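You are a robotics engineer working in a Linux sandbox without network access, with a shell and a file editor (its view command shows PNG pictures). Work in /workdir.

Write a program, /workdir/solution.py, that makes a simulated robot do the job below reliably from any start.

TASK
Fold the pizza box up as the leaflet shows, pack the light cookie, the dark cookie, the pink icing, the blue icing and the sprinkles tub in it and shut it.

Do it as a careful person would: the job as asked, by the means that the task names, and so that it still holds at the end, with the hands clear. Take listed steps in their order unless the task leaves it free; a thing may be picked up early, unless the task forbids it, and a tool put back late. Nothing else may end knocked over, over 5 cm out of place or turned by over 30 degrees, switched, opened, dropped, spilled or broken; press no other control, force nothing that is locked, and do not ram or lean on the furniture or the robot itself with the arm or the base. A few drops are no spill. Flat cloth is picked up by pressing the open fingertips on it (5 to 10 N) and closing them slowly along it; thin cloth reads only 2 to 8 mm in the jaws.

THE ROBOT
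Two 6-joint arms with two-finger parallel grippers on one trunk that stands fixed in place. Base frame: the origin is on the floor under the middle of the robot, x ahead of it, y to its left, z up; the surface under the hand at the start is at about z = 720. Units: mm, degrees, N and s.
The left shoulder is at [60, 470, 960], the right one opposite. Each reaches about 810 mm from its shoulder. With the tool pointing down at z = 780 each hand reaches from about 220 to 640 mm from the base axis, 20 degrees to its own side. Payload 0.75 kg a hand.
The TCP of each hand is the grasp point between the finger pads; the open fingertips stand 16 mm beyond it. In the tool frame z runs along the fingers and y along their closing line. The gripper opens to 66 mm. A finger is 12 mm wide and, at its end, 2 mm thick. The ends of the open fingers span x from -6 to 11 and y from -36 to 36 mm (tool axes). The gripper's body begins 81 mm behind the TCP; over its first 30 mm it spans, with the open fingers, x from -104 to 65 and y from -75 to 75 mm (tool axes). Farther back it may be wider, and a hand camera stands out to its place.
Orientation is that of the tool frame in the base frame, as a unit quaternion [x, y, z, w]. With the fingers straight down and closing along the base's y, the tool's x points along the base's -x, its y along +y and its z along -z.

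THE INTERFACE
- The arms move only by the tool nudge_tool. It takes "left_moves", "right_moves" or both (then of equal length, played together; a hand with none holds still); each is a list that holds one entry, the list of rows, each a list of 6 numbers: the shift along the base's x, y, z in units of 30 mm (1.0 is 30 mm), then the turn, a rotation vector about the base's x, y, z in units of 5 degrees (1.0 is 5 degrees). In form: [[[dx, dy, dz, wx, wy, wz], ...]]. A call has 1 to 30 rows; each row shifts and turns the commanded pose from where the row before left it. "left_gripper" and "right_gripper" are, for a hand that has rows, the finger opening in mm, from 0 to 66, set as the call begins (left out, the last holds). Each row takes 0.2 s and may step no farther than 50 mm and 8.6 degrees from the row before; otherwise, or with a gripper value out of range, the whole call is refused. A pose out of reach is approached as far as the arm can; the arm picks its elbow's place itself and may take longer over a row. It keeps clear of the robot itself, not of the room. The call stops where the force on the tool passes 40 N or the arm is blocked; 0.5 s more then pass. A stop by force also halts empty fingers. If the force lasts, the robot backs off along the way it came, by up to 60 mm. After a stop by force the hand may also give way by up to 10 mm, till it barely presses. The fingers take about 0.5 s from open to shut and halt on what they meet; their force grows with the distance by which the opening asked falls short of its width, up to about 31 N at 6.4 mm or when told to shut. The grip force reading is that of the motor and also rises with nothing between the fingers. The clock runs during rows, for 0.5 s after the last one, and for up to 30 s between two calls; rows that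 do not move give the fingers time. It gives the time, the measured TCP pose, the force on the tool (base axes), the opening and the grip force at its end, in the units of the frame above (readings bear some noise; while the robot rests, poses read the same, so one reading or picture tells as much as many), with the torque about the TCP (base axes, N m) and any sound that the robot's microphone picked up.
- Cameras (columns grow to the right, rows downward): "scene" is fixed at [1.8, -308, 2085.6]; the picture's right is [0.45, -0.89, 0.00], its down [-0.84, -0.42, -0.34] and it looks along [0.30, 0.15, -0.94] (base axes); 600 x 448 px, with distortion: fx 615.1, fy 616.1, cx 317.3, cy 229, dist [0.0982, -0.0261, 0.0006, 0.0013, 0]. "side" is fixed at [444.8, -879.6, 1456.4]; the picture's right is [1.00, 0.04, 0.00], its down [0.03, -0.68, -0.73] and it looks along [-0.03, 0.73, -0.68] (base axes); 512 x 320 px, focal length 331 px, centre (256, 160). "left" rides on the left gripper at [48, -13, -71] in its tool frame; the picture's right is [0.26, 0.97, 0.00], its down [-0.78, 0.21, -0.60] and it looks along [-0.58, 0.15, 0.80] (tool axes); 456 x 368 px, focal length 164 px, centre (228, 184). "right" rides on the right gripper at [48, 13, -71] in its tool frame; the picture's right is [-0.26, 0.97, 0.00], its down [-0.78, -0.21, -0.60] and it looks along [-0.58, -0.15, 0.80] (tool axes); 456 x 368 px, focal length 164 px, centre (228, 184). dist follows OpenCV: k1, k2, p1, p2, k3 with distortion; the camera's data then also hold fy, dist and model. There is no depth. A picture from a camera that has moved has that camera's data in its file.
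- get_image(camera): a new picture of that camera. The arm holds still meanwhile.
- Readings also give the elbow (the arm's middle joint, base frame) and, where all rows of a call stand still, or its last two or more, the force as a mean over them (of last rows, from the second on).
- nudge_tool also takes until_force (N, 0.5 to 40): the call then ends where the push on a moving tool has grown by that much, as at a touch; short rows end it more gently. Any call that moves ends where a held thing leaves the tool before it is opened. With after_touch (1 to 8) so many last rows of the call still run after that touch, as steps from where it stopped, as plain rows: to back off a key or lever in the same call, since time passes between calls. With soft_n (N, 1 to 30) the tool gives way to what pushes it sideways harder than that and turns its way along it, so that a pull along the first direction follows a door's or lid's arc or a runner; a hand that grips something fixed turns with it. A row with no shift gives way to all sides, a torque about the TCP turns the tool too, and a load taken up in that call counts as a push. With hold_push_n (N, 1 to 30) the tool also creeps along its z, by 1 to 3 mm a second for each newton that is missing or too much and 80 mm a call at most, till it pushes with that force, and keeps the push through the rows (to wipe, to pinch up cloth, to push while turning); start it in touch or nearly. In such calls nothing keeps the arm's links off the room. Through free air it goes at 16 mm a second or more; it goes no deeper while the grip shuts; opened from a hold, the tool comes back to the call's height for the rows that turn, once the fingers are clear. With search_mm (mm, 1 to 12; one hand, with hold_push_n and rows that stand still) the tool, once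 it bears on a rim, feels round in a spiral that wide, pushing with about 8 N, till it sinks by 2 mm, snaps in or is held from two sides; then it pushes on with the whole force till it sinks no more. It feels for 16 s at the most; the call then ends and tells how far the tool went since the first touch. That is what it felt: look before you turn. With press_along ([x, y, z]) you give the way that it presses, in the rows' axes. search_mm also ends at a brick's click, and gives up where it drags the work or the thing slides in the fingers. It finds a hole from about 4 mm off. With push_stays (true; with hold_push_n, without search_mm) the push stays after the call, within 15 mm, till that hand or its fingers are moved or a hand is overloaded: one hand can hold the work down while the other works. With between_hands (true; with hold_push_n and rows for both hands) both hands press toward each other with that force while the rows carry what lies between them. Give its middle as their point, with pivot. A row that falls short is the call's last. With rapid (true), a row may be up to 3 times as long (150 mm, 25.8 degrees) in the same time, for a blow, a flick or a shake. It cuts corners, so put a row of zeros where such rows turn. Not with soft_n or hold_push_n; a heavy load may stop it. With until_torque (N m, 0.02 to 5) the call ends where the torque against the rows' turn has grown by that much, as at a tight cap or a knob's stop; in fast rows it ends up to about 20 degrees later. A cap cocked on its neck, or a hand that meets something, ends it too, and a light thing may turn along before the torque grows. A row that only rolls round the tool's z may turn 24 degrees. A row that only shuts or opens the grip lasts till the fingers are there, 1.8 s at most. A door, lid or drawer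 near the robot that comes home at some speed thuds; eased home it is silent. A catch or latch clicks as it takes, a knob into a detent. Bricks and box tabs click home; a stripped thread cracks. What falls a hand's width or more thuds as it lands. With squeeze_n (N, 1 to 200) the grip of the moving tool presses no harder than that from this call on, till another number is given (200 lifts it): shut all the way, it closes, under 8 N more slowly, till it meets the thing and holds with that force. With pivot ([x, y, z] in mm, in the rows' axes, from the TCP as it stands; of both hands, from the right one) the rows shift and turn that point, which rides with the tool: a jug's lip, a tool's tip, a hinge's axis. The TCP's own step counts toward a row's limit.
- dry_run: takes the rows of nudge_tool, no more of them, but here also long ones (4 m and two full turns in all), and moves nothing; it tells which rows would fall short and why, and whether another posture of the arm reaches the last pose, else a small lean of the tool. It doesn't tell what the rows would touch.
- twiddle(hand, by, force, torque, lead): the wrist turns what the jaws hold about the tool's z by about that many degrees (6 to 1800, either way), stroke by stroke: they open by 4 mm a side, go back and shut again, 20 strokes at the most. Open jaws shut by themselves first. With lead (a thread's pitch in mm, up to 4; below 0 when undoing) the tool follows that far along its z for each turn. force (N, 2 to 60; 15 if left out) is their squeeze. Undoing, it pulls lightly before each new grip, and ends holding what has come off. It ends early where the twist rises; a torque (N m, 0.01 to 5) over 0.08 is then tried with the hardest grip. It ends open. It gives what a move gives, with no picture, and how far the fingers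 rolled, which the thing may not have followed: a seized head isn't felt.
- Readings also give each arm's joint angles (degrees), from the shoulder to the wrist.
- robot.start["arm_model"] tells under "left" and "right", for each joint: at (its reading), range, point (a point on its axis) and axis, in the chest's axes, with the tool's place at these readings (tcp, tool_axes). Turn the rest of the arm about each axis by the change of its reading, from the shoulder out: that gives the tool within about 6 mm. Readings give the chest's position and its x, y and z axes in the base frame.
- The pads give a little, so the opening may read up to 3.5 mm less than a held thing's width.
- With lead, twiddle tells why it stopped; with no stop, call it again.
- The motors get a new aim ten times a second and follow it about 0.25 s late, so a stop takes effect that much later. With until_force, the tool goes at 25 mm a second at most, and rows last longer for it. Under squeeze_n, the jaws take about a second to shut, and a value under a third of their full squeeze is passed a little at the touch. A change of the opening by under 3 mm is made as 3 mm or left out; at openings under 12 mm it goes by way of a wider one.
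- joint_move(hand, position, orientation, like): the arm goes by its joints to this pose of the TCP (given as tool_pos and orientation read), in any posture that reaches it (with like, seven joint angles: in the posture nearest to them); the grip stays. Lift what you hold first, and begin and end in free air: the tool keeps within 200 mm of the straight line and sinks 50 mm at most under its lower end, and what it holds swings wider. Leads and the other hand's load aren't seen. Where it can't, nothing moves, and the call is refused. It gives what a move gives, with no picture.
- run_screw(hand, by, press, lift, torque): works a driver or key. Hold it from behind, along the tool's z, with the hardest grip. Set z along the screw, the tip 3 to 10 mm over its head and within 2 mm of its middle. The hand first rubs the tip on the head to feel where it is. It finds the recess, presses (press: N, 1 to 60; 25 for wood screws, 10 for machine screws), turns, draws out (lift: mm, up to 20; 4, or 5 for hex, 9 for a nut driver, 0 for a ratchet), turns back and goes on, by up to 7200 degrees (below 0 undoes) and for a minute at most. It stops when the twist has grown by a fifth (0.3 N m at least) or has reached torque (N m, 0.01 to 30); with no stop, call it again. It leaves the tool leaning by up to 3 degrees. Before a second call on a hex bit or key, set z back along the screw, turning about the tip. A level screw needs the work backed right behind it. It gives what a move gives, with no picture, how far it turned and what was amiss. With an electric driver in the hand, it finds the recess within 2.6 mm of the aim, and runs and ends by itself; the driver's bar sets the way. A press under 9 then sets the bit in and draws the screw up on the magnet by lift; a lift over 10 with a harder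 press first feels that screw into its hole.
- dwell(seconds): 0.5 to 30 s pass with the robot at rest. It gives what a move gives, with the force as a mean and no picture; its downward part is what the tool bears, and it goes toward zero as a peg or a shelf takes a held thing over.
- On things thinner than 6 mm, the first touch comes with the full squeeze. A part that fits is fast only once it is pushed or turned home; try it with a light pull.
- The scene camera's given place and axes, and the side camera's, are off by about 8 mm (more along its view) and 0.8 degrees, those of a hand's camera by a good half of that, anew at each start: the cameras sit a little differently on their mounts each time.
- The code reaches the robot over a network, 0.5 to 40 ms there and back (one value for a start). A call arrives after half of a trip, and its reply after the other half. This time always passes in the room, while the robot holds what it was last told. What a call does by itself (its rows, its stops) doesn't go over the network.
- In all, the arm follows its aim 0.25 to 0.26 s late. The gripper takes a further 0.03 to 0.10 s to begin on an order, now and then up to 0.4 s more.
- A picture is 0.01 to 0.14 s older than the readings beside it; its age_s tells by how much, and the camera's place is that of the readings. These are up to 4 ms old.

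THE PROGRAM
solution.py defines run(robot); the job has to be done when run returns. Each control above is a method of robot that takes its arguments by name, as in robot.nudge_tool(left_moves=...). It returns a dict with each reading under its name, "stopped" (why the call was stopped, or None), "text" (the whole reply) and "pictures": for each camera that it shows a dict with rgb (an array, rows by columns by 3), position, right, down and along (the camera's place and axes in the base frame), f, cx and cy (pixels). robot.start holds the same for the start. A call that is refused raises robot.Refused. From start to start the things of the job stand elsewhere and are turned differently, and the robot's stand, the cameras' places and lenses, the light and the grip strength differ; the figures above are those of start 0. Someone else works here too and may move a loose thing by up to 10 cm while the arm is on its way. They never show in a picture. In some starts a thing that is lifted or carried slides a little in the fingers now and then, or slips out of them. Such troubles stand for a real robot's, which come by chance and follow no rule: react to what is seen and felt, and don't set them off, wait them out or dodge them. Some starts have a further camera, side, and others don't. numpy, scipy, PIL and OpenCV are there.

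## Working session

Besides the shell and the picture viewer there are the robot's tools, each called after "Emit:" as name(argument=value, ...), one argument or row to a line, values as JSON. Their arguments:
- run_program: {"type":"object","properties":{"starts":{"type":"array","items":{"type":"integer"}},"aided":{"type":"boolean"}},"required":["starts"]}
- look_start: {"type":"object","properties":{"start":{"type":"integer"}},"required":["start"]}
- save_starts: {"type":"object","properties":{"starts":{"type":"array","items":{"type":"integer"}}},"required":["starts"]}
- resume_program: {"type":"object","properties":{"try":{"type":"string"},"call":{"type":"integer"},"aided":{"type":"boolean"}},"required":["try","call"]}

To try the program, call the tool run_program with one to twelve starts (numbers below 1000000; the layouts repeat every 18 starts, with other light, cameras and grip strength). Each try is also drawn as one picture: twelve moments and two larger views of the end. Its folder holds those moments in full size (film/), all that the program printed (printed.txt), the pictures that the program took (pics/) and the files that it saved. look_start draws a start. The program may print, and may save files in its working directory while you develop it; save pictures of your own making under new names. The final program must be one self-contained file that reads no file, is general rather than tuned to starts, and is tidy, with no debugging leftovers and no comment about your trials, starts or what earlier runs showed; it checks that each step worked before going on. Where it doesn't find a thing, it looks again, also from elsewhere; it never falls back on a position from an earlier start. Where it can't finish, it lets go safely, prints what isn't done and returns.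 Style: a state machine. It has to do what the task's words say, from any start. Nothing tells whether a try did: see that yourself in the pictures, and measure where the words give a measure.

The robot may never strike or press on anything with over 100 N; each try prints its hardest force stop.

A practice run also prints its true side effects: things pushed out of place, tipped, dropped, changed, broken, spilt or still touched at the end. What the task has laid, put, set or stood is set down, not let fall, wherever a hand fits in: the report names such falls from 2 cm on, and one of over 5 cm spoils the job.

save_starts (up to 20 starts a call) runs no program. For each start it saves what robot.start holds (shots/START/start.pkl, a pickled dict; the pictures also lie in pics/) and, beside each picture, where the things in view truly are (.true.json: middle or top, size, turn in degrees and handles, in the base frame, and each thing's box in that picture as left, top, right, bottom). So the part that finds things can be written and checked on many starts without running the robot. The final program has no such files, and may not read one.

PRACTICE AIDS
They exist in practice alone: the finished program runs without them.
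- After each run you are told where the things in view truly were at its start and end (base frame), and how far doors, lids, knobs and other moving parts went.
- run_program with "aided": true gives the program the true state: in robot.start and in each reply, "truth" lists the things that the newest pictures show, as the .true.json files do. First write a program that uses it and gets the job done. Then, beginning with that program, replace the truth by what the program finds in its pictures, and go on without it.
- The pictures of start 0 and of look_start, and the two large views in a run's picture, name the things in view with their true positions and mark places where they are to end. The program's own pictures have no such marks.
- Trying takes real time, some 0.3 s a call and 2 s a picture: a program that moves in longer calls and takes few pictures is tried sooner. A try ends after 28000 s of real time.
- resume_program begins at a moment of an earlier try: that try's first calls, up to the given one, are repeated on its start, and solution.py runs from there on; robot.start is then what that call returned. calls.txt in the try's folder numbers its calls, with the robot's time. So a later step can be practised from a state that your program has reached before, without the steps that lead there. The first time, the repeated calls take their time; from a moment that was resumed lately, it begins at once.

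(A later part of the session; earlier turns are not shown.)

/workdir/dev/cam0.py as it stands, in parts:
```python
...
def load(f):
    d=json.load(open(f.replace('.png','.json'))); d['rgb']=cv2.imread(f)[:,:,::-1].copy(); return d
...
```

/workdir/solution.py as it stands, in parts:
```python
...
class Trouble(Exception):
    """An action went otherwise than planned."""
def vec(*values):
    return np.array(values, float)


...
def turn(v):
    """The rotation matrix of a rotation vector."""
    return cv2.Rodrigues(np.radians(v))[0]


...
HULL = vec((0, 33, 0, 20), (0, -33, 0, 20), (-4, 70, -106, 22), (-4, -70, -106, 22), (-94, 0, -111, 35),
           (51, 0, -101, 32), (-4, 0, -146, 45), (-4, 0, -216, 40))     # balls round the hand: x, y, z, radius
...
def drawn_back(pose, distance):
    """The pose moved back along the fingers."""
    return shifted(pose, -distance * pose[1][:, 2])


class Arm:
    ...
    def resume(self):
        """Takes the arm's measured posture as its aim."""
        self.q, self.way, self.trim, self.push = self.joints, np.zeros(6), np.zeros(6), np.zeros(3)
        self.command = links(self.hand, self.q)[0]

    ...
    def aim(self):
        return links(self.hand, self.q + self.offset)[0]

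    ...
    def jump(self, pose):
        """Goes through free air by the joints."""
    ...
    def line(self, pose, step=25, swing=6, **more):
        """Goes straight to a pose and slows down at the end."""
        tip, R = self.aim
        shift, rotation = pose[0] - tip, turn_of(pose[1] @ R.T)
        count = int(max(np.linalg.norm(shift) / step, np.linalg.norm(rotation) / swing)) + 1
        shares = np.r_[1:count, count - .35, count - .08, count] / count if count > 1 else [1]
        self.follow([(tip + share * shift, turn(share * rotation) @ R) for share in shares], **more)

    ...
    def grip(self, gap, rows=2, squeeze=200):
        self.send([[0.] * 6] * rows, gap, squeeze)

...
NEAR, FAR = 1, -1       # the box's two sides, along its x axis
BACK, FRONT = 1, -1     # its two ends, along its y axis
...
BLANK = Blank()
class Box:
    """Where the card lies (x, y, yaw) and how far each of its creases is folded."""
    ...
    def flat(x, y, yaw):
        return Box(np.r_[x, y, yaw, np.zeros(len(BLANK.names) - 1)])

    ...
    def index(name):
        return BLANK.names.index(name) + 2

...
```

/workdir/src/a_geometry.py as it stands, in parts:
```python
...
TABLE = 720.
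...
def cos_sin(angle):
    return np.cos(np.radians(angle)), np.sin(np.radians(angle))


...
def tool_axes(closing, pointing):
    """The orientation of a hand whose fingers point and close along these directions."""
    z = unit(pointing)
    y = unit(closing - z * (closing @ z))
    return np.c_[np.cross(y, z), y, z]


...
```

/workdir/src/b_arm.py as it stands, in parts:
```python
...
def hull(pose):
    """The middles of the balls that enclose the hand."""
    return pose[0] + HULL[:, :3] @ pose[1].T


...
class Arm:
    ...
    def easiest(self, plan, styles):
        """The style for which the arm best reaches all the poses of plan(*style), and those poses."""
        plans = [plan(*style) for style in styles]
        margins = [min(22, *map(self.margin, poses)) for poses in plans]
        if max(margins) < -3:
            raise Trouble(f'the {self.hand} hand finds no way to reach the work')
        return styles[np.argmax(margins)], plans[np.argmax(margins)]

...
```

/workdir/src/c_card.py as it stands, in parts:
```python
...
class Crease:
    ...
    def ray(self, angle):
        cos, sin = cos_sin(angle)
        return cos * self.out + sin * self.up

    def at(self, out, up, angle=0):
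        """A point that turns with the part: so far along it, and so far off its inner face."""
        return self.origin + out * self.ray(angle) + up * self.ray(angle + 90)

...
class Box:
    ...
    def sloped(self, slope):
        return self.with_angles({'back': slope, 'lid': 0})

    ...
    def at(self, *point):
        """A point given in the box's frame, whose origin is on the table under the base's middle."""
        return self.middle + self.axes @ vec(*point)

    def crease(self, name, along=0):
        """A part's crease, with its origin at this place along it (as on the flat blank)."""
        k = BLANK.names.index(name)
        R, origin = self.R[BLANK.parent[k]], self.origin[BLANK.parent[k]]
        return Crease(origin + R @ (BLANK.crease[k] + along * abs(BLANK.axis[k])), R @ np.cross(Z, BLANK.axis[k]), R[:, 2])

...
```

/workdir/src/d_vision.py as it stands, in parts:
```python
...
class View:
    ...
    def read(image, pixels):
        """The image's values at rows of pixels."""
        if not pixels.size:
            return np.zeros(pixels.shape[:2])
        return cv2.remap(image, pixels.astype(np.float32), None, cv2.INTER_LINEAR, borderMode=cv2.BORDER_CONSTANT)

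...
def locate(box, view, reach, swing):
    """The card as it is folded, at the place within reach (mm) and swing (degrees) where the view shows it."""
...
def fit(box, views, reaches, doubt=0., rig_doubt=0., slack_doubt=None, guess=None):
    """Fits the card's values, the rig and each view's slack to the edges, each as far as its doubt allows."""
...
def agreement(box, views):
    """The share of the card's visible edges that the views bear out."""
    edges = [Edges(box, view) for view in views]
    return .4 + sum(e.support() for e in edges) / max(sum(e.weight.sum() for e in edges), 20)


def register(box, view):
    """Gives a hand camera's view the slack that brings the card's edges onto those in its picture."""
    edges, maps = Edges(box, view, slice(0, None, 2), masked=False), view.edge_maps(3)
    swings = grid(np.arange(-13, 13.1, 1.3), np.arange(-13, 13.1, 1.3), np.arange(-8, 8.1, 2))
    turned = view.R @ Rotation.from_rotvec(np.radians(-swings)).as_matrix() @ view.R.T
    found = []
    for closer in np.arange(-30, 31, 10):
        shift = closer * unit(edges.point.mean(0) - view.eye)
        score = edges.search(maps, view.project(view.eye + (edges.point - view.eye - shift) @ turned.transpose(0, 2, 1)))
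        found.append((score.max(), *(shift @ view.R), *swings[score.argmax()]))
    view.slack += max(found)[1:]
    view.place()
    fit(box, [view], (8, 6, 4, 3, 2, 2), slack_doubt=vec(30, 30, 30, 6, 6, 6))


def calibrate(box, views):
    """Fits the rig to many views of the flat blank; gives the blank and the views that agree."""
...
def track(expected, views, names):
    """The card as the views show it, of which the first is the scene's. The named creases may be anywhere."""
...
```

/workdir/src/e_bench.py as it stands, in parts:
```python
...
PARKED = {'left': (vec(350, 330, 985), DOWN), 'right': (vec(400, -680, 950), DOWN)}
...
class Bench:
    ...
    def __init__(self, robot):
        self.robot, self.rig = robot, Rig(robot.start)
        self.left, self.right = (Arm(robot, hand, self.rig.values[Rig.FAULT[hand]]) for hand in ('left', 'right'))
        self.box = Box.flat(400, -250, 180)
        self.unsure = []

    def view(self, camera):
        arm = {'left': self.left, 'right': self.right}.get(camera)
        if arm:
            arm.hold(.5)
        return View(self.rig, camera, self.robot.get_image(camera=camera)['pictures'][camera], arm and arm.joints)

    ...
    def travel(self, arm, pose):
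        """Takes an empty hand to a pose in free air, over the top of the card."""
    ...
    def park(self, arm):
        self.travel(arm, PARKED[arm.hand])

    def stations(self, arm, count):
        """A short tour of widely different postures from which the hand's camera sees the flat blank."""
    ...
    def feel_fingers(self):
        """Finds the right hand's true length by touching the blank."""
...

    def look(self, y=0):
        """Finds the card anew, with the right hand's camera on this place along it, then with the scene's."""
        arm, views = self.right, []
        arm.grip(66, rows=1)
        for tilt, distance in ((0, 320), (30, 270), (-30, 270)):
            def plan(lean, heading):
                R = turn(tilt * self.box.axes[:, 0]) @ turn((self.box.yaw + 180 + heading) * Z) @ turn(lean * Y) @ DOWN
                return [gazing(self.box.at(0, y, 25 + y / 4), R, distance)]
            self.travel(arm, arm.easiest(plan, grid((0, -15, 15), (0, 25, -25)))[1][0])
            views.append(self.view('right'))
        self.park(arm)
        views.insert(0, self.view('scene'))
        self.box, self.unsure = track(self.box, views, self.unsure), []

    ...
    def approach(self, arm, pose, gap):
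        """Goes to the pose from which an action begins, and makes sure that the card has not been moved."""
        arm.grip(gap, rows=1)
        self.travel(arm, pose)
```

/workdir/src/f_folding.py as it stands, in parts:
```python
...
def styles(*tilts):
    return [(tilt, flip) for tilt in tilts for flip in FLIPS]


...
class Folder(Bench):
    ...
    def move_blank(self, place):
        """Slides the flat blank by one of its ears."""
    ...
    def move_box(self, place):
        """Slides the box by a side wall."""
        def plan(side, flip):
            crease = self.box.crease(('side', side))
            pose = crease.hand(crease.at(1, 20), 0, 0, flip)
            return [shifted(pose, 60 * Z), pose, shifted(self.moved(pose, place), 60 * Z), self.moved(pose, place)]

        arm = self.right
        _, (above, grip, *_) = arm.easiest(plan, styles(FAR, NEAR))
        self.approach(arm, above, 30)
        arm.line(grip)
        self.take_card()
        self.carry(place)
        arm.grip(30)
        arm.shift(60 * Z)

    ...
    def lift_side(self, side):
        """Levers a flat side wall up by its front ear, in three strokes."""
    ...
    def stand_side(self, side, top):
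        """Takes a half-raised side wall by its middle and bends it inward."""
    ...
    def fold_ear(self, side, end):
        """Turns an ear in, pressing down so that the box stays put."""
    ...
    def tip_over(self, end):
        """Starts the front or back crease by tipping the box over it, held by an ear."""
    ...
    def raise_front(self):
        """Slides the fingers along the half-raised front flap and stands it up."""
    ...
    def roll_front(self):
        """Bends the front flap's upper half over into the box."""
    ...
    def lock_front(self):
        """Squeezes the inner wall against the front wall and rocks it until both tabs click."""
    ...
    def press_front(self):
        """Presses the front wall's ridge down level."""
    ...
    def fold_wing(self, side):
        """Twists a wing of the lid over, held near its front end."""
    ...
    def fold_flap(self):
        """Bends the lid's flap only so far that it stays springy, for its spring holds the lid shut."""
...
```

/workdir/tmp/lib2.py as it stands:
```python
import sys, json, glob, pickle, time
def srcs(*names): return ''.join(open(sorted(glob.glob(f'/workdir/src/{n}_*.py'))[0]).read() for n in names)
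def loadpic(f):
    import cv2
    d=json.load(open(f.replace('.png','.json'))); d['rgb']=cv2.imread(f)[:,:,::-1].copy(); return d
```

```bash
cd /workdir && cat > src/h_states.py <<'E'

# ---------------------------------------------------------------------------------------- the state machine
# Where the right arm best reaches each piece of work: the box's x, y and yaw.

FOR_SIDES, FOR_FRONT = vec(405, -325, 162), vec(412, -385, 187)
FOR_WING, FOR_FLAP = {FAR: vec(395, -225, 159), NEAR: vec(410, -205, 191)}, vec(400, -205, 178)
EARS = [('ear', side, end) for end in (FRONT, BACK) for side in (NEAR, FAR)]


class Job(Folder):
    """Each state looks at its part of the job. It acts on it and comes again, or hands on to the next state."""
    TRIES = {'survey': 4, 'sides': 16, 'ears': 24, 'front_wall': 16, 'back_wall': 6, 'wings': 14, 'flap': 6}

    def __init__(self, robot):
        super().__init__(robot)
        self.state, self.visits, self.tabs = 'survey', dict.fromkeys(self.TRIES, 0), 0

    def run(self):
        while self.state != 'done':
            self.visits[self.state] += 1
            if self.visits[self.state] > self.TRIES[self.state]:
                self.give_up()
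                return
            self.step()

    def step(self):
        try:
            if self.stale:
                self.look()
            self.state = getattr(self, self.state)() or self.state
        except (Trouble, self.robot.Refused) as trouble:
            print(f'{self.state}: {trouble}')
            self.let_go()

    def let_go(self):
        """Frees both hands after trouble."""
        for arm in (self.right, self.left):
            for move in (lambda: arm.grip(max(arm.gap + 6, 30) if arm.gap < 60 else 66),
                         lambda: arm.line(drawn_back(arm.aim, 50), push=0 * Z), lambda: self.park(arm)):
                try:
                    if np.linalg.norm(arm.aim[0] - PARKED[arm.hand][0]) > 40:
                        move()
                except (Trouble, self.robot.Refused):
                    arm.resume()

    def give_up(self):
        self.let_go()
        states = list(self.TRIES)
        print('Not done:', ', '.join(states[states.index(self.state):]))

    def lies_at(self, place, shift=20, swing=5):
        """Whether the card lies at a place; if not, it is slid there."""
        off = place - self.box.values[:3]
        if np.hypot(*off[:2]) < shift and abs(off[2]) < swing:
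            return True
        if max(self.box['side', NEAR], self.box['side', FAR]) > 80:
            self.move_box(place)
        else:
            self.move_blank(place)
        return False

    def survey(self):
        """Finds the blank and calibrates both arms and the cameras on it."""
        self.rig.values[:] = 0
        for arm in (self.left, self.right):
            arm.jump(PARKED[arm.hand])
        views = [self.view('scene')]
        self.box = find_blank(views[0])
        for arm, count in ((self.right, 13), (self.left, 9)):
            for pose in self.stations(arm, count):
                self.travel(arm, pose)
                views.append(self.view(arm.hand))
            self.park(arm)
        if abs(find_blank(self.view('scene')).values - self.box.values).max() > 2:
            raise Trouble('the blank has been moved')
        self.box, good = calibrate(self.box, views)
        if len(good) < .75 * len(views):
            raise Trouble('the views of the blank disagree')
        self.feel_fingers()
        return 'sides'

    def sides(self):
        low = [side for side in (NEAR, FAR) if self.box['side', side] < 81]
        if not low:
            return 'ears'
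        side, angle = low[0], self.box['side', low[0]]
        if angle > 35:
            self.stand_side(side, 144 if angle < 78 else 148)
        elif self.lies_at(FOR_SIDES, 30, 7):
            self.lift_side(side)

    def ears(self):
        low = [ear for ear in EARS if self.box[ear] < 83]
        if not low:
            return 'front_wall'
        if self.lies_at(FOR_FRONT):
            self.fold_ear(*low[0][1:])

    def front_wall(self):
        front, fold = self.box['front'], self.box['ridge'] + self.box['inner']
        if front > 80 and fold > 165 and self.tabs >= 2:
            return 'back_wall'
        if not self.lies_at(FOR_FRONT, 25, 7):
            return
        if fold > 45:
            self.lock_front()
            self.press_front()
        elif front > 40:
            self.roll_front()
        elif front > 15:
            self.raise_front()
        else:
            self.tip_over(FRONT)

    def back_wall(self):
        if self.box.slope > 13:
            return 'wings'
        self.tip_over(BACK)

    def wings(self):
        low = [side for side in (FAR, NEAR) if self.box['wing', side] < 86]
        if not low:
            return 'flap'
        if self.lies_at(FOR_WING[low[0]], 20, 4):
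            self.fold_wing(low[0])

    def flap(self):
        if self.box['flap'] > 50:
            return 'done'
        if self.lies_at(FOR_FLAP):
            self.fold_flap()


def run(robot):
    Job(robot).run()
E
python3 - <<'E'
import re
p='src/e_bench.py'; s=open(p).read()
s=s.replace("        self.unsure = []\n\n    def view","        self.stale, self.unsure = False, []\n\n    def view")
s=s.replace("    def look(self, y=0):\n        \"\"\"Finds the card anew, with the right hand's camera on this place along it, then with the scene's.\"\"\"\n        arm, views = self.right, []\n",
"    def look(self):\n        \"\"\"Finds the card anew, with the right hand's camera and then with the scene's.\"\"\"\n        arm, views = self.right, []\n        y = 170 if any(BLANK.carries[BLANK.names.index('back'), BLANK.names.index(name)] for name in self.unsure) else 0\n")
s=s.replace("self.box, self.unsure = track(self.box, views, self.unsure), []","self.box, self.stale, self.unsure = track(self.box, views, self.unsure), False, []")
s=s.replace("""        arm.grip(gap, rows=1)
        self.travel(arm, pose)
""","""        arm.grip(gap, rows=1)
        self.travel(arm, pose)
        self.stale = True
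""")
open(p,'w').write(s)
p='src/d_vision.py'; s=open(p).read()
s=s.replace("def register(box, view):",'''def find_blank(view):
    """The flat blank in a view of the scene."""
    box = locate(Box.flat(400, -250, 180), view, 200, 60)
    box = fit(box, [view], (3, 2), np.r_[9, 9, 3, np.zeros(len(box.values) - 3)])
    if agreement(box, [view]) < .5:
        raise Trouble('the blank is not to be seen')
    return box


def register(box, view):''')
open(p,'w').write(s)
p='src/f_folding.py'; s=open(p).read()
s=s.replace("_, (above, grip, *_) = arm.easiest(plan, styles(FAR, NEAR))","_, (above, grip, *_) = arm.easiest(plan, styles(*[side for side in (FAR, NEAR) if self.box['side', side] > 80]))")
open(p,'w').write(s)
E
cat > dev/harness.py <<'E'


# ======================================================================== DEV HARNESS
import pickle, glob, time, os, sys
np.set_printoptions(suppress=True, precision=1, linewidth=220)
TNAME = {'front': 'front wall', 'ridge': 'wall top', 'inner': 'inner wall', 'back': 'back wall', 'lid': 'lid', 'flap': 'lid flap'}
for _s, _w in ((NEAR, 'right'), (FAR, 'left')):
    TNAME['side', _s] = _w + ' side'; TNAME['wing', _s] = _w + ' lid wing'
    TNAME['ear', _s, FRONT] = _w + ' front ear'; TNAME['ear', _s, BACK] = _w + ' back ear'
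def short(n): return n[:2] if isinstance(n, str) else n[0][0] + 'NF'[n[1] < 0] + ('' if len(n) < 3 else 'bf'[n[2] < 0])
class Dev:
    truth, fresh, views, gauge, clock, calls, items = {}, {}, [], None, 0., 0, {}
def true_values():
    T = Dev.fresh
    if 'pizza box' not in T: return None
    m = {'right side': (91.5, 0), 'left side': (-91.5, 0), 'front wall': (0, -96.5), 'back wall': (0, 96.5)}
    pa = [(0, 0)] + [v for k, v in m.items() if 'pizza box ' + k in T]
    pb = [T['pizza box']['centre'][:2]] + [T['pizza box ' + k]['pivot'][:2] for k in m if 'pizza box ' + k in T]
    pa, pb = np.array(pa, float), np.array(pb); H = (pa - pa.mean(0)).T @ (pb - pb.mean(0))
    yaw = np.degrees(np.arctan2(H[0, 1] - H[1, 0], H[0, 0] + H[1, 1])) % 360 if len(pa) > 2 else T['pizza box']['yaw'] % 360
    c = pb.mean(0) - turn(yaw * Z)[:2, :2] @ pa.mean(0)
    return np.r_[c, yaw, [Dev.truth.get('pizza box ' + TNAME[n], {}).get('now', 0.) for n in BLANK.names[1:]]]
def gauged(v):
    if Dev.gauge is None or v is None: return v
    mine, true = Dev.gauge; v = v.copy(); d = mine[2] - true[2]
    v[:2] = mine[:2] + turn(d * Z)[:2, :2] @ (v[:2] - true[:2]); v[2] += d
    return v
def pack_pic(p): return {**p, 'rgb': cv2.imencode('.png', np.ascontiguousarray(p['rgb']))[1]}
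def record(job, kind, expected, names, views):
    t = gauged(true_values())
    with open('looks.pkl', 'ab') as f:
        pickle.dump(dict(kind=kind, state=job.state, clock=Dev.clock, calls=Dev.calls, expected=expected, names=names, truth=t, raw=true_values(),
                         seen=list(Dev.fresh), things=dict(Dev.fresh), got=job.box.values.copy(), rig=job.rig.values.copy(), nominal=job.rig.nominal, views=views), f)
    return t
def say(*a): print(f'{Dev.clock:.0f}s#{Dev.calls}', *a)
def patch(cls, name):
    def deco(g):
        f = getattr(cls, name); setattr(cls, name, lambda s, *a, **k: g(f, s, *a, **k))
    return deco
@patch(Bench, 'view')
def _(f, s, camera):
    v = f(s, camera); Dev.views.append((camera, pack_pic(Dev.picture), v.joints)); return v
@patch(Bench, 'look')
def _(f, s, *a, **k):
    expected, names, Dev.views, Dev.fresh = s.box.values.copy(), list(s.unsure), [], {}
    out = f(s, *a, **k); t = record(s, 'look', expected, names, Dev.views)
    if t is None:
        print('   saw', (s.box.values[:3] - expected[:3]), *[f'{short(n)}={s.box[n]:.0f}' for n in names]); return out
    e = s.box.values - t
    bad = [n for n in BLANK.names[1:] if n in names or abs(e[Box.index(n)]) > 4]
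    print('   moved', (t[:3] - expected[:3]).round().astype(int), 'err', e[:3], *[f'{short(n)}={t[Box.index(n)]:.0f}({e[Box.index(n)]:+.0f})' for n in bad])
    if USE_TRUTH:
        v = s.box.values.copy(); v[3:] = t[3:]
        if abs(e[:2]).max() > 6 or abs(e[2]) > 2: v[:3] = t[:3]
        s.box = Box(v)
    return out
@patch(Bench, 'approach')
def _(f, s, arm, pose, gap):
    expected, Dev.views, Dev.fresh = s.box.values.copy(), [], {}
    try: return f(s, arm, pose, gap)
    finally:
        if EXTRA and not Dev.views: s.view(arm.hand); s.view('scene')
        if Dev.views: record(s, 'approach', expected, [], Dev.views)
@patch(Job, 'survey')
def _(f, s):
    Dev.views, Dev.fresh = [], {}; out = f(s); t = true_values()
    record(s, 'survey', s.box.values.copy(), [], Dev.views)
    if t is not None: Dev.gauge = s.box.values[:3].copy(), t[:3]
    say('survey', s.box.values[:3], None if t is None else s.box.values[:3] - t[:3], 'longer', round(s.right.longer, 1)); return out
for _n in LOUD:
    @patch(Job, _n)
    def _(f, s, *a, _n=_n, **k):
        say(_n, *[x for x in a if np.size(x) < 4]); return f(s, *a, **k)
def snapshot(job):
    d = {k: v for k, v in job.__dict__.items() if k not in ('robot', 'left', 'right', 'rig', 'box')}
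    arms = {a.hand: {k: v for k, v in a.__dict__.items() if k not in ('robot', 'fault', 'reading')} for a in (job.left, job.right)}
    return dict(job=d, arms=arms, rig=(job.rig.values, job.rig.nominal), box=job.box.values, dev=(Dev.truth, Dev.gauge, Dev.calls),
                key=(Dev.clock, Dev.last['left_tool_pos'], Dev.last['right_tool_pos']))
def restore(job, r):
    for fn in sorted(glob.glob('/workdir/runs/*/state.pkl'))[::-1]:
        with open(fn, 'rb') as f:
            while True:
                try: S = pickle.load(f)
                except Exception: break
                c, l, rr = S['key']
                if abs(c - r['clock']) < .25 and np.allclose(l, r['left_tool_pos'], atol=1) and np.allclose(rr, r['right_tool_pos'], atol=1):
                    job.__dict__.update(S['job']); job.rig.values[:], job.rig.nominal = S['rig']; job.box = Box(S['box'])
                    job.visits = dict.fromkeys(job.TRIES, 0)
                    for a in (job.left, job.right): a.__dict__.update(S['arms'][a.hand])
                    Dev.truth, Dev.gauge, Dev.calls = S['dev']; print('restored', fn.split('/')[-2], c, job.state); return
    print('NOT restored'); raise SystemExit
@patch(Job, 'step')
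def _(f, s):
    with open('state.pkl', 'ab') as fh: pickle.dump(snapshot(s), fh)
    with open('steps.txt', 'a') as fh: print(Dev.calls, Dev.clock, s.state, file=fh)
    if s.state == STOP_AT:
        if s.stale: s.look()
        s.state = 'done'; return
    f(s)
def run(robot):
    Dev.last, Dev.clock = robot.start, robot.start['clock']
    for n in ('nudge_tool', 'joint_move', 'dwell', 'get_image'):
        def g(_f=getattr(robot, n), _n=n, **k):
            r = _f(**k); Dev.calls += 1; Dev.clock = r.get('clock', Dev.clock)
            if 'left_tool_pos' in r: Dev.last = r
            if _n == 'get_image':
                Dev.picture = r['pictures'][k['camera']]; T = {t['name']: t for t in r.get('truth') or []}; Dev.fresh.update(T); Dev.truth.update(T)
            if r.get('stopped'): say('STOP', str(r['stopped'])[:90], r['left_ft_force'], r['right_ft_force'])
            for l in r['text'].split('\n'):
                if l.startswith('heard'): say(l[:70])
            return r
        setattr(robot, n, g)
    job = Job(robot)
    if robot.start['clock'] > .5: restore(job, robot.start)
    t0 = time.process_time()
    try: MAIN(job)
    finally: say('end', job.state, 'cpu', round(time.process_time() - t0))
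E
cat > dev/opts.py <<'E'


USE_TRUTH, EXTRA, STOP_AT = True, True, None
LOUD = 'move_blank move_box lift_side stand_side fold_ear tip_over raise_front roll_front lock_front fold_wing fold_flap'.split()
def MAIN(job): job.run()
E
cat > dev/mk.sh <<'E'
#!/bin/bash
cd /workdir; cat src/*.py dev/${1:-opts}.py dev/harness.py > solution.py; python3 -c "import ast;ast.parse(open('solution.py').read())"
E
dev/mk.sh; python3 -c "import solution"; python3 - <<'E'
import pickle
L=pickle.load(open('/workdir/tmp/layouts.pkl','rb'))
for st,T in L.items():
    b=T['pizza box']; t=T.get('teal party tray',{}); print(st,b['centre'][:2],b['yaw']%360,t.get('centre'),t.get('yaw'))
E
```

```text
0 [364.0, -161.0] 161.0 [415.0, 155.0, 725.0] -90.0
1 [375.0, -152.0] 146.0 [415.0, 171.0, 725.0] -92.0
2 [408.0, -250.0] 148.0 [412.0, 59.0, 725.0] -86.0
3 [413.0, -246.0] 165.0 [448.0, 111.0, 725.0] 82.0
4 [411.0, -230.0] 166.0 [362.0, 96.0, 725.0] -94.0
5 [317.0, -239.0] 213.0 None None
6 [516.0, -304.0] 189.0 None None
7 [494.0, -320.0] 206.0 [415.0, 55.0, 725.0] -90.0
8 [401.0, -181.0] 153.0 [365.0, 167.0, 725.0] -95.0
9 [454.0, -261.0] 170.0 [365.0, 105.0, 725.0] -90.0
10 [393.0, -168.0] 195.0 [383.0, 139.0, 725.0] 88.0
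11 [306.0, -295.0] 175.0 [365.0, 55.0, 725.0] -90.0
12 [442.0, -243.0] 148.0 [466.0, 105.0, 725.0] -100.0
13 [358.0, -161.0] 180.0 [412.0, 215.0, 725.0] -92.0
14 [443.0, -316.0] 189.0 None None
15 [383.0, -336.0] 171.0 [416.0, 1.0, 725.0] -100.0
16 [307.0, -263.0] 158.0 [360.0, 106.0, 725.0] -94.0
17 [302.0, -185.0] 183.0 [419.0, 167.0, 725.0] -108.0
```

Emit:
run_program(
  starts=[13],
  aided=true,
)

```text
start 13: the program ran to its end; ended at 1458 s after 1113 calls; force stops 11, the hardest at 48 N; side effects: none; picture: runs/054_start13/film.png
truly, at the start (base frame, mm): pizza box middle [358.0, -161.0, 721.0], turned -180.0 degrees; light cookie middle [331.0, 256.0, 732.0], turned -92.0 degrees; pizza box inside top [358.0, -163.0, 723.0], turned -180.0 degrees; dark cookie middle [341.0, 179.0, 732.0], turned -72.0 degrees; pink icing middle [418.0, 253.0, 735.0], turned -92.0 degrees; blue icing middle [426.0, 176.0, 735.0], turned -92.0 degrees; sprinkles tub middle [500.0, 212.0, 735.0], turned -92.0 degrees; pizza box right front ear middle [242.0, -39.0, 721.0], turned to -0.0 degrees (shut 90.0, open 0.0); pizza box front wall middle [358.0, -40.0, 721.0], turned to -0.0 degrees (shut 90.0, open 0.0); pizza box wall top middle [358.0, -13.0, 721.0], turned to -0.0 degrees (shut 90.0, open 0.0); pizza box inner wall middle [358.0, 14.0, 721.0], turned to 0.0 degrees (shut 90.0, open 0.0); pizza box right side middle [243.0, -162.0, 721.0], turned to 0.0 degrees (shut 90.0, open 0.0); teal party tray middle [412.0, 215.0, 725.0], turned -92.0 degrees; pizza box left front ear middle [473.0, -38.0, 721.0], turned to -0.0 degrees (shut 90.0, open 0.0); pizza box left side middle [474.0, -161.0, 721.0], turned to 0.0 degrees (shut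 90.0, open 0.0); pizza box right back ear middle [243.0, -282.0, 721.0], turned to 0.0 degrees (shut 90.0, open 0.0)
truly, at the end (base frame, mm): pizza box middle [409.0, -208.0, 721.0], turned -170.0 degrees; light cookie middle [331.0, 256.0, 732.0], turned -92.0 degrees; pizza box inside top [409.0, -209.0, 723.0], turned -170.0 degrees; dark cookie middle [341.0, 179.0, 732.0], turned -72.0 degrees; pink icing middle [418.0, 253.0, 735.0], turned -92.0 degrees; blue icing middle [426.0, 176.0, 735.0], turned -92.0 degrees; sprinkles tub middle [500.0, 212.0, 735.0], turned -92.0 degrees; pizza box lid flap middle [469.0, -544.0, 774.0], turned to -1.4 degrees (shut 90.0, open 0.0); teal party tray middle [412.0, 215.0, 725.0], turned -92.0 degrees; pizza box right lid wing middle [346.0, -459.0, 752.0], turned to -0.1 degrees (shut 90.0, open 0.0); pizza box lid middle [450.0, -437.0, 752.0], turned to -3.0 degrees (shut 90.0, open 0.0); pizza box left lid wing middle [537.0, -421.0, 771.0], turned to 86.1 degrees (shut 90.0, open 0.0); pizza box back wall middle [430.0, -326.0, 728.0], turned to 14.5 degrees (shut 90.0, open 0.0); pizza box right back ear middle [362.0, -311.0, 746.0], turned to 89.0 degrees (shut 90.0, open 0.0)
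truly, parts that move: pizza box right front ear turns from 90 (shut) to 0 (open) degrees: -0 at the start, -13.1 to 150.3 on the way, 89.6 at the end; pizza box front wall turns from 90 (shut) to 0 (open) degrees: -0 at the start, -1.8 to 91.5 on the way, 89.5 at the end; pizza box wall top turns from 90 (shut) to 0 (open) degrees: -0 at the start, -0 to 87.8 on the way, 78.6 at the end; pizza box inner wall turns from 90 (shut) to 0 (open) degrees: 0 at the start, 0 to 108.4 on the way, 100.4 at the end; pizza box right side turns from 90 (shut) to 0 (open) degrees: 0 at the start, 0 to 139 on the way, 89.5 at the end; pizza box left front ear turns from 90 (shut) to 0 (open) degrees: -0 at the start, -10.4 to 152.2 on the way, 89.6 at the end; pizza box left side turns from 90 (shut) to 0 (open) degrees: 0 at the start, -0.2 to 139.5 on the way, 89.3 at the end; pizza box right back ear turns from 90 (shut) to 0 (open) degrees: 0 at the start, -9.2 to 150.6 on the way, 89 at the end
0.2] wF=86(-5)
1254s#915 fold_wing 1
1260s#921 STOP stopped in row 5 (right hand): the force on the tool passed its limit at 44 N (the reading [-0.3, 0.6, 0.5] [-1.9, -2.3, 5.8]
wings: the right hand was stopped
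   moved [ 0 -1  0] err [ 0.1  0.9 -0.2] wF=86(-5)
1276s#936 fold_wing 1
1282s#942 STOP stopped in row 5 (right hand): the force on the tool passed its limit at 48 N (the reading [0.6, -0.8, 0.5] [-3.0, 3.9, 3.6]
wings: the right hand was stopped
   moved [ 0 -1  0] err [ 0.4  0.9 -0.2] wF=86(-5)
1297s#957 fold_wing 1
1303s#963 STOP stopped in row 5 (right hand): the force on the tool passed its limit at 40 N (the reading [-0.1, -0.1, 0.2] [-0.9, 2.4, 3.3]
wings: the right hand was stopped
   moved [ 0 -1  0] err [ 0.3  0.8 -0.2] wF=86(-5)
1319s#978 fold_wing 1
1325s#984 STOP stopped in row 5 (right hand): the force on the tool passed its limit at 40 N (the reading [0.6, 0.0, 0.3] [-0.2, 2.1, 1.9]
wings: the right hand was stopped
   moved [ 0 -1  0] err [ 0.1  0.9 -0.2] wF=86(-5)
1340s#999 fold_wing 1
1346s#1005 STOP stopped in row 5 (right hand): the force on the tool passed its limit at 40 N (the reading [0.2, -0.2, -0.7] [-0.3, 2.7, 2.5]
wings: the right hand was stopped
   moved [ 0 -1  0] err [ 0.2  0.8 -0.2] wF=86(-5)
1362s#1020 fold_wing 1
1368s#1026 STOP stopped in row 5 (right hand): the force on the tool passed its limit at 46 N (the reading [0.8, -1.2, -0.1] [-0.9, 2.2, 2.4]
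wings: the right hand was stopped
   moved [ 0 -1  0] err [ 0.2  1.  -0.2] wF=86(-5)
1383s#1041 fold_wing 1
1389s#1047 STOP stopped in row 5 (right hand): the force on the tool passed its limit at 40 N (the reading [-0.2, -0.9, 0.2] [-1.1, 2.5, 2.4]
wings: the right hand was stopped
   moved [ 0 -1  0] err [ 0.2  0.8 -0.2] wF=86(-5)
1405s#1062 fold_wing 1
1411s#1068 STOP stopped in row 5 (right hand): the force on the tool passed its limit at 40 N (the reading [-1.1, 0.2, 0.8] [-1.1, 3.3, 3.2]
wings: the right hand was stopped
   moved [ 0 -1  0] err [ 0.2  1.  -0.2] wF=86(-5)
1426s#1083 fold_wing 1
1432s#1089 STOP stopped in row 5 (right hand): the force on the tool passed its limit at 40 N (the reading [-0.6, -0.4, 0.2] [-0.7, 2.5, 2.5]
wings: the right hand was stopped
   moved [ 0 -1  0] err [ 0.3  0.8 -0.2] wF=86(-5)
1448s#1104 fold_wing 1
1454s#1110 STOP stopped in row 5 (right hand): the force on the tool passed its limit at 40 N (the reading [0.2, -1.7, 0.2] [-0.3, 2.0, 2.6]
wings: the right hand was stopped
Not done: wings, flap
1458s#1113 end wings cpu 53
```

```bash
cd /workdir; cut -c1-150 runs/054_start13/printed.txt | head -85
```

```text
107s#81 survey [ 358.9 -160.6  180.6] [0.5 0.8 0.3] longer 1.0
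107s#81 move_blank [ 405. -325.  162.]
   moved [-4  6  0] err [ 0.2 -0.6  0. ]
139s#110 lift_side 1
   moved [-23  -6  -7] err [-0.1 -0.5 -0.1] sN=75(+0) eNf=-1(-4)
220s#151 stand_side 1 144
   moved [-4  3  0] err [ 0.1 -0.6 -0.3] sN=83(+0) eNf=-1(-0) eNb=-1(+1)
262s#180 move_box [ 405. -325.  162.]
   moved [ 1  0 -1] err [-0.5 -0.4 -0.2]
285s#202 lift_side -1
   moved [ 14 -10   0] err [-0.6 -0.9 -0.2] sF=77(-1) eFf=1(-0)
361s#240 stand_side -1 144
   moved [ 7 -2 -1] err [-0.3 -0.4 -0.2] sF=83(-1) eFf=-1(+0) eFb=-1(-3)
403s#268 move_box [ 412. -385.  187.]
   moved [ 2  2 -1] err [ 0.6 -1.4 -0.3]
427s#290 fold_ear 1 -1
   moved [ 0 -2  0] err [ 0.6 -1.1 -0.3] sN=83(+0) eNf=68(+0)
464s#315 fold_ear 1 -1
   moved [-107  -47  -51] err [ -0.4 182.9  46.6] sN=82(+2) eNf=56(-58)
500s#340 move_box [ 412. -385.  187.]
   moved [ 1  3 -1] err [ 0.5 -1.3 -0.2]
524s#362 fold_ear 1 -1
   moved [-86 -47 -43] err [ 0.1 -1.2  0.1] sN=83(+1) eNf=56(-1)
560s#387 move_box [ 412. -385.  187.]
   moved [ 1  4 -1] err [ 0.5 -1.3 -0.2]
584s#409 fold_ear 1 -1
   moved [-9 -8 -4] err [ 0.6 -1.2 -0.3] sN=83(+0) eNf=87(+1)
620s#434 move_box [ 412. -385.  187.]
   moved [2 3 0] err [ 0.5 -1.4 -0.2]
642s#456 fold_ear -1 -1
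   moved [ 0 -3  1] err [ 0.7 -1.  -0.3] sF=83(-1) eFf=68(-0)
679s#481 fold_ear -1 -1
   moved [ 23 -17  13] err [ 0.7 -1.4 -0.2] sF=83(-1) eFf=78(-1)
714s#506 move_box [ 412. -385.  187.]
   moved [3 1 0] err [ 0.3 -1.5 -0.2]
737s#528 fold_ear -1 -1
   moved [ 5 -7  4] err [ 0.7 -1.5 -0.1] sF=83(-0) eFf=87(-0)
772s#553 fold_ear 1 1
   moved [-26  13  12] err [ 0.9 -0.8 -0.1] sN=83(+0) eNb=58(+1)
809s#578 move_box [ 412. -385.  187.]
   moved [2 2 0] err [ 0.6 -1.2 -0.3]
832s#600 fold_ear 1 1
   moved [-8  2  2] err [ 0.9 -1.  -0.4] sN=83(+0) eNb=89(+1)
867s#625 fold_ear -1 1
   moved [1 1 0] err [ 0.7 -0.6 -0.3] sF=84(+0) eFb=69(+2)
904s#650 fold_ear -1 1
   moved [ 1  0 -1] err [ 1.2 -0.7 -0.2] sF=84(-0) eFb=90(+2)
939s#675 tip_over -1
   moved [-2 -3 -1] err [ 0.6 -0.6 -0.2] fr=26(-3)
975s#700 raise_front
   moved [-3 -2 -1] err [ 0.7  0.7 -0.1] fr=50(-2)
1012s#725 roll_front
   moved [ 3 -6 -1] err [ 1.   0.9 -0.2] fr=52(-0) ri=51(+3) in=26(-2)
1060s#757 lock_front
1085s#778 heard: click, click
   moved [ 0 -3 -1] err [ 1.4  0.7 -0.3] fr=90(+2) ri=79(+2) in=100(+4) eNf=90(-1) eFf=90(+9)
1104s#800 tip_over 1
   moved [ 3 -3 -2] err [ 0.9  1.1 -0.3] ba=18(+0) fl=0(-5)
1140s#825 move_box [ 395. -225.  159.]
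   moved [ 2 -2  1] err [ 0.8  0.6 -0.2]
1165s#847 fold_wing -1
   moved [-6  6  2] err [ 0.3 -0.3 -0.3] ba=14(+1) wF=86(-3)
1207s#872 move_box [ 410. -205.  191.]
   moved [ 0 -2 -1] err [ 0.3  1.  -0.2] wF=86(-4)
1232s#894 fold_wing 1
1238s#900 STOP stopped in row 5 (right hand): the force on the tool passed its limit at 43 N (the reading [-0.1, -0.6, 0.3] [-0.7, 1.6, 3.2]
wings: the right hand was stopped
   moved [ 0 -1  0] err [ 0.4  0.9 -0.2] wF=86(-5)
1254s#915 fold_wing 1
1260s#921 STOP stopped in row 5 (right hand): the force on the tool passed its limit at 44 N (the reading [-0.3, 0.6, 0.5] [-1.9, -2.3, 5.8]
wings: the right hand was stopped
   moved [ 0 -1  0] err [ 0.1  0.9 -0.2] wF=86(-5)
1276s#936 fold_wing 1
1282s#942 STOP stopped in row 5 (right hand): the force on the tool passed its limit at 48 N (the reading [0.6, -0.8, 0.5] [-3.0, 3.9, 3.6]
wings: the right hand was stopped
   moved [ 0 -1  0] err [ 0.4  0.9 -0.2] wF=86(-5)
1297s#957 fold_wing 1
1303s#963 STOP stopped in row 5 (right hand): the force on the tool passed its limit at 40 N (the reading [-0.1, -0.1, 0.2] [-0.9, 2.4, 3.3]
wings: the right hand was stopped
   moved [ 0 -1  0] err [ 0.3  0.8 -0.2] wF=86(-5)
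1319s#978 fold_wing 1
1325s#984 STOP stopped in row 5 (right hand): the force on the tool passed its limit at 40 N (the reading [0.6, 0.0, 0.3] [-0.2, 2.1, 1.9]
wings: the right hand was stopped
   moved [ 0 -1  0] err [ 0.1  0.9 -0.2] wF=86(-5)
1340s#999 fold_wing 1
```

View /workdir/runs/054_start13/film.png

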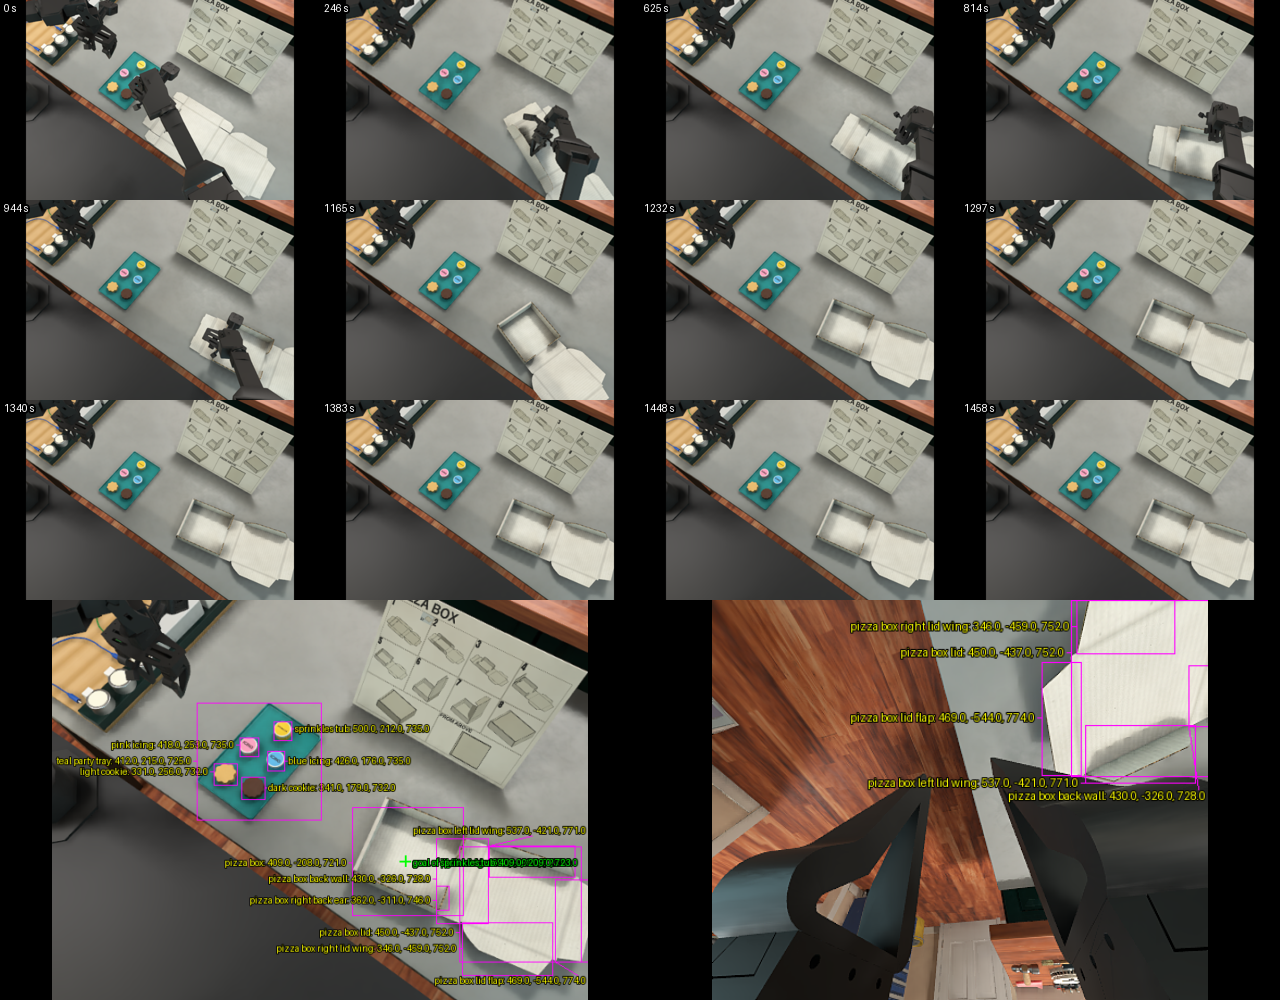

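```bash
cd /workdir && cat >> tmp/lib2.py <<'E'
def records(run):
    out=[]
    with open(glob.glob(f'/workdir/runs/{run}*/looks.pkl')[0],'rb') as f:
        while True:
            try: out.append(pickle.load(f))
            except EOFError: return out
def mkviews(r, G):
    import cv2, numpy as np
    rig=G['Rig'].__new__(G['Rig']); rig.values=r['rig'].copy(); rig.nominal=r['nominal']
    return [G['View'](rig,c,{**p,'rgb':cv2.imdecode(p['rgb'],1)},j) for c,p,j in r['views']]
def short(n): return n[:2] if isinstance(n, str) else n[0][0] + 'NF'[n[1] < 0] + ('' if len(n) < 3 else 'bf'[n[2] < 0])
E
cat > tmp/t8.py <<'E'
from lib2 import *
exec(srcs('a','b','c','d'))
np.set_printoptions(suppress=True,precision=1,linewidth=200)
RS=[r for r in records('054') if r['kind']=='look'][:38]
for sub in ([3],[3,0],[3,1],[3,2],[3,1,2]):
    P=[];A=[];t0=time.time()
    for r in RS:
        V=mkviews(r,globals()); b=track(Box(r['expected']),[V[k] for k in sub],r['names']); e=b.values-r['truth']
        P.append(np.hypot(*(e[:2]-(.6,-.6)))); A+=[(abs(e[Box.index(n)]),short(n),r['calls']) for n in r['names']]
    A.sort(reverse=True); print(sub,'pos',np.percentile(P,[50,90,97]),'ang',np.percentile([a[0] for a in A],[50,80]),[(round(a),n,c) for a,n,c in A[:7]],round(time.time()-t0))
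E
PYTHONPATH=tmp python3 tmp/t8.py
cat > tmp/t9.py <<'E'
from lib2 import *
exec(srcs('a','b','c','d','e','f'))
for slope in (12,15,19):
  for pitch in (0,9):
    box=Box.flat(410,-205,191).sloped(slope); b2=box.sloped(slope+pitch); out=[]
    for slant in (30,38):
      for flip in (1,-1):
        cr=box.crease(('wing',1),292); c2=b2.crease(('wing',1),292); al=b2.crease('flap').out; c,s=cos_sin(slant)
        p=cr.at(32,0,0),tool_axes(flip*c2.ray(90),-c*al-s*c2.ray(0)); out.append(round((hull(p)[2:,2]-HULL[2:,3]).min()-TABLE,1))
    print(slope,pitch,out)
E
PYTHONPATH=tmp python3 tmp/t9.py
```

```text
Traceback (most recent call last):
  File "/workdir/tmp/t8.py", line 2, in <module>
    exec(srcs('a','b','c','d'))
    ~~~~^^^^^^^^^^^^^^^^^^^^^^^
  File "<string>", line 7, in <module>
ModuleNotFoundError: No module named 'cv2'
Traceback (most recent call last):
  File "/workdir/tmp/t9.py", line 2, in <module>
    exec(srcs('a','b','c','d','e','f'))
    ~~~~^^^^^^^^^^^^^^^^^^^^^^^^^^^^^^^
  File "<string>", line 7, in <module>
ModuleNotFoundError: No module named 'cv2'
```

```bash
cd /workdir && echo $PYTHONPATH; python3 tmp/t8.py; python3 tmp/t9.py
```

```text
[3] pos [0.6 1.7 2. ] ang [1.3 5. ] [(57, 'eNf', 340), (38, 'eNf', 387), (10, 'ri', 800), (9, 'in', 757), (8, 'eNf', 800), (8, 'eFf', 800), (7, 'sN', 180)] 21
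[3, 0] pos [0.9 1.8 2.7] ang [1.  3.6] [(93, 'in', 757), (57, 'eNf', 340), (39, 'eNf', 387), (8, 'ri', 757), (7, 'eNf', 800), (5, 'eNf', 151), (4, 'sN', 180)] 25
[3, 1] pos [1.  1.5 2. ] ang [1.6 3.8] [(57, 'eNf', 340), (37, 'eNf', 387), (12, 'ri', 800), (11, 'in', 757), (8, 'eNf', 800), (8, 'sN', 180), (5, 'eNf', 180)] 23
[3, 2] pos [0.6 1.9 2. ] ang [0.9 4.2] [(57, 'eNf', 340), (39, 'eNf', 387), (9, 'eNf', 800), (9, 'eFf', 800), (8, 'wF', 872), (6, 'sN', 434), (5, 'ri', 757)] 23
[3, 1, 2] pos [0.8 1.6 1.8] ang [0.9 1.8] [(57, 'eNf', 340), (4, 'wF', 872), (4, 'ri', 800), (4, 'eNf', 151), (3, 'eFb', 268), (3, 'sN', 151), (2, 'eFb', 650)] 27
12 0 [np.float64(-28.8), np.float64(-29.7), np.float64(-30.4), np.float64(-31.5)]
12 9 [np.float64(-11.6), np.float64(-13.0), np.float64(-14.4), np.float64(-16.2)]
15 0 [np.float64(-13.2), np.float64(-14.3), np.float64(-15.3), np.float64(-16.5)]
15 9 [np.float64(4.3), np.float64(2.7), np.float64(1.1), np.float64(-0.9)]
19 0 [np.float64(7.5), np.float64(6.2), np.float64(5.0), np.float64(3.4)]
19 9 [np.float64(25.4), np.float64(23.5), np.float64(21.7), np.float64(19.4)]
```

```bash
cd /workdir && cat > tmp/t10.py <<'E'
from lib2 import *
exec(srcs('a','b','c','d'))
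np.set_printoptions(suppress=True,precision=1,linewidth=200)
print([short(n) for n in BLANK.names[1:]])
for r in records(sys.argv[1]):
    if int(sys.argv[2])<=r['calls']<=int(sys.argv[3]): print(r['calls'],r['kind'][0],r['truth'])
E
python3 tmp/t10.py 054 750 905; grep -h "lid wing turns\|back wall turns" -r runs/054_start13/*.txt | head; ls runs/054_start13 runs/054_start13/film; grep -n "wing" runs/04[3-6]*/printed.txt | cut -c1-200 | head -20
```

```text
['fr', 'ri', 'in', 'ba', 'li', 'fl', 'sN', 'eNf', 'eNb', 'wN', 'sF', 'eFf', 'eFb', 'wF']
757 l [ 409.6 -393.7  184.    52.4   50.7   25.8   -0.     0.     0.1   83.1   88.4   88.8    0.1   83.6   88.4   90.3    0.2]
762 a [ 409.6 -393.8  183.9   52.4   50.7   25.8   -0.     0.     0.1   83.1   88.4   88.8    0.1   83.6   88.4   90.3    0.2]
785 a [ 413.1 -394.   182.8   89.5   78.6  100.4   -0.     0.     0.1   88.8   89.6   88.6    0.1   88.8   89.6   90.1    0.2]
800 l [ 410.6 -395.5  183.2   89.5   78.6  100.4   -0.     0.     0.1   88.8   89.6   88.6    0.1   88.8   89.6   90.1    0.2]
805 a [ 410.6 -395.6  183.2   89.5   78.6  100.4   -0.     0.     0.1   88.8   89.6   88.6    0.1   88.8   89.6   90.1    0.2]
825 l [ 415.3 -397.9  181.1   89.5   78.6  100.4   17.7   -1.2    0.1   89.3   89.6   89.5    0.2   88.8   89.6   90.     0.2]
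830 a [ 415.2 -398.   181.1   89.5   78.6  100.4   17.7   -1.2    0.1   89.3   89.6   89.5    0.2   88.8   89.6   90.     0.2]
847 l [ 396.9 -227.4  160.2   89.5   78.6  100.4   17.5   -1.3    0.1   89.3   89.6   89.3    0.2   89.3   89.6   90.     0.2]
852 a [ 397.  -227.3  160.2   89.5   78.6  100.4   17.5   -1.3    0.1   89.3   89.6   89.3    0.2   89.3   89.6   90.     0.2]
872 l [ 391.9 -220.4  162.2   89.5   78.6  100.4   14.4   -2.9   -1.4   89.3   89.6   89.    -0.1   89.3   89.6   90.    86.2]
877 a [ 391.9 -220.4  162.2   89.5   78.6  100.4   14.4   -2.9   -1.4   89.3   89.6   89.    -0.1   89.3   89.6   90.    86.2]
894 l [ 409.8 -206.9  190.4   89.5   78.6  100.4   14.5   -3.    -1.4   89.5   89.6   89.    -0.1   89.3   89.6   90.    86.1]
899 a [ 409.8 -206.9  190.4   89.5   78.6  100.4   14.5   -3.    -1.4   89.5   89.6   89.    -0.1   89.3   89.6   90.    86.1]
runs/054_start13:
calls.txt
film
film.png
looks.pkl
pics
printed.txt
solution.py
state.pkl
steps.txt

runs/054_start13/film:
00_0s.png
01_246s.png
02_625s.png
03_814s.png
04_944s.png
05_1165s.png
06_1232s.png
07_1297s.png
08_1340s.png
09_1383s.png
10_1448s.png
11_1458s.png
runs/045_start13/printed.txt:19:    s.wing(-1); s.move_box((400, -200), 190, 1); s.wing(1); s.move_box((375, -200), 162, 1); s.flap(); s.move_box((367, -90), 180, 1); a.jump(A(420, -500, 1000), DOWN)
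```

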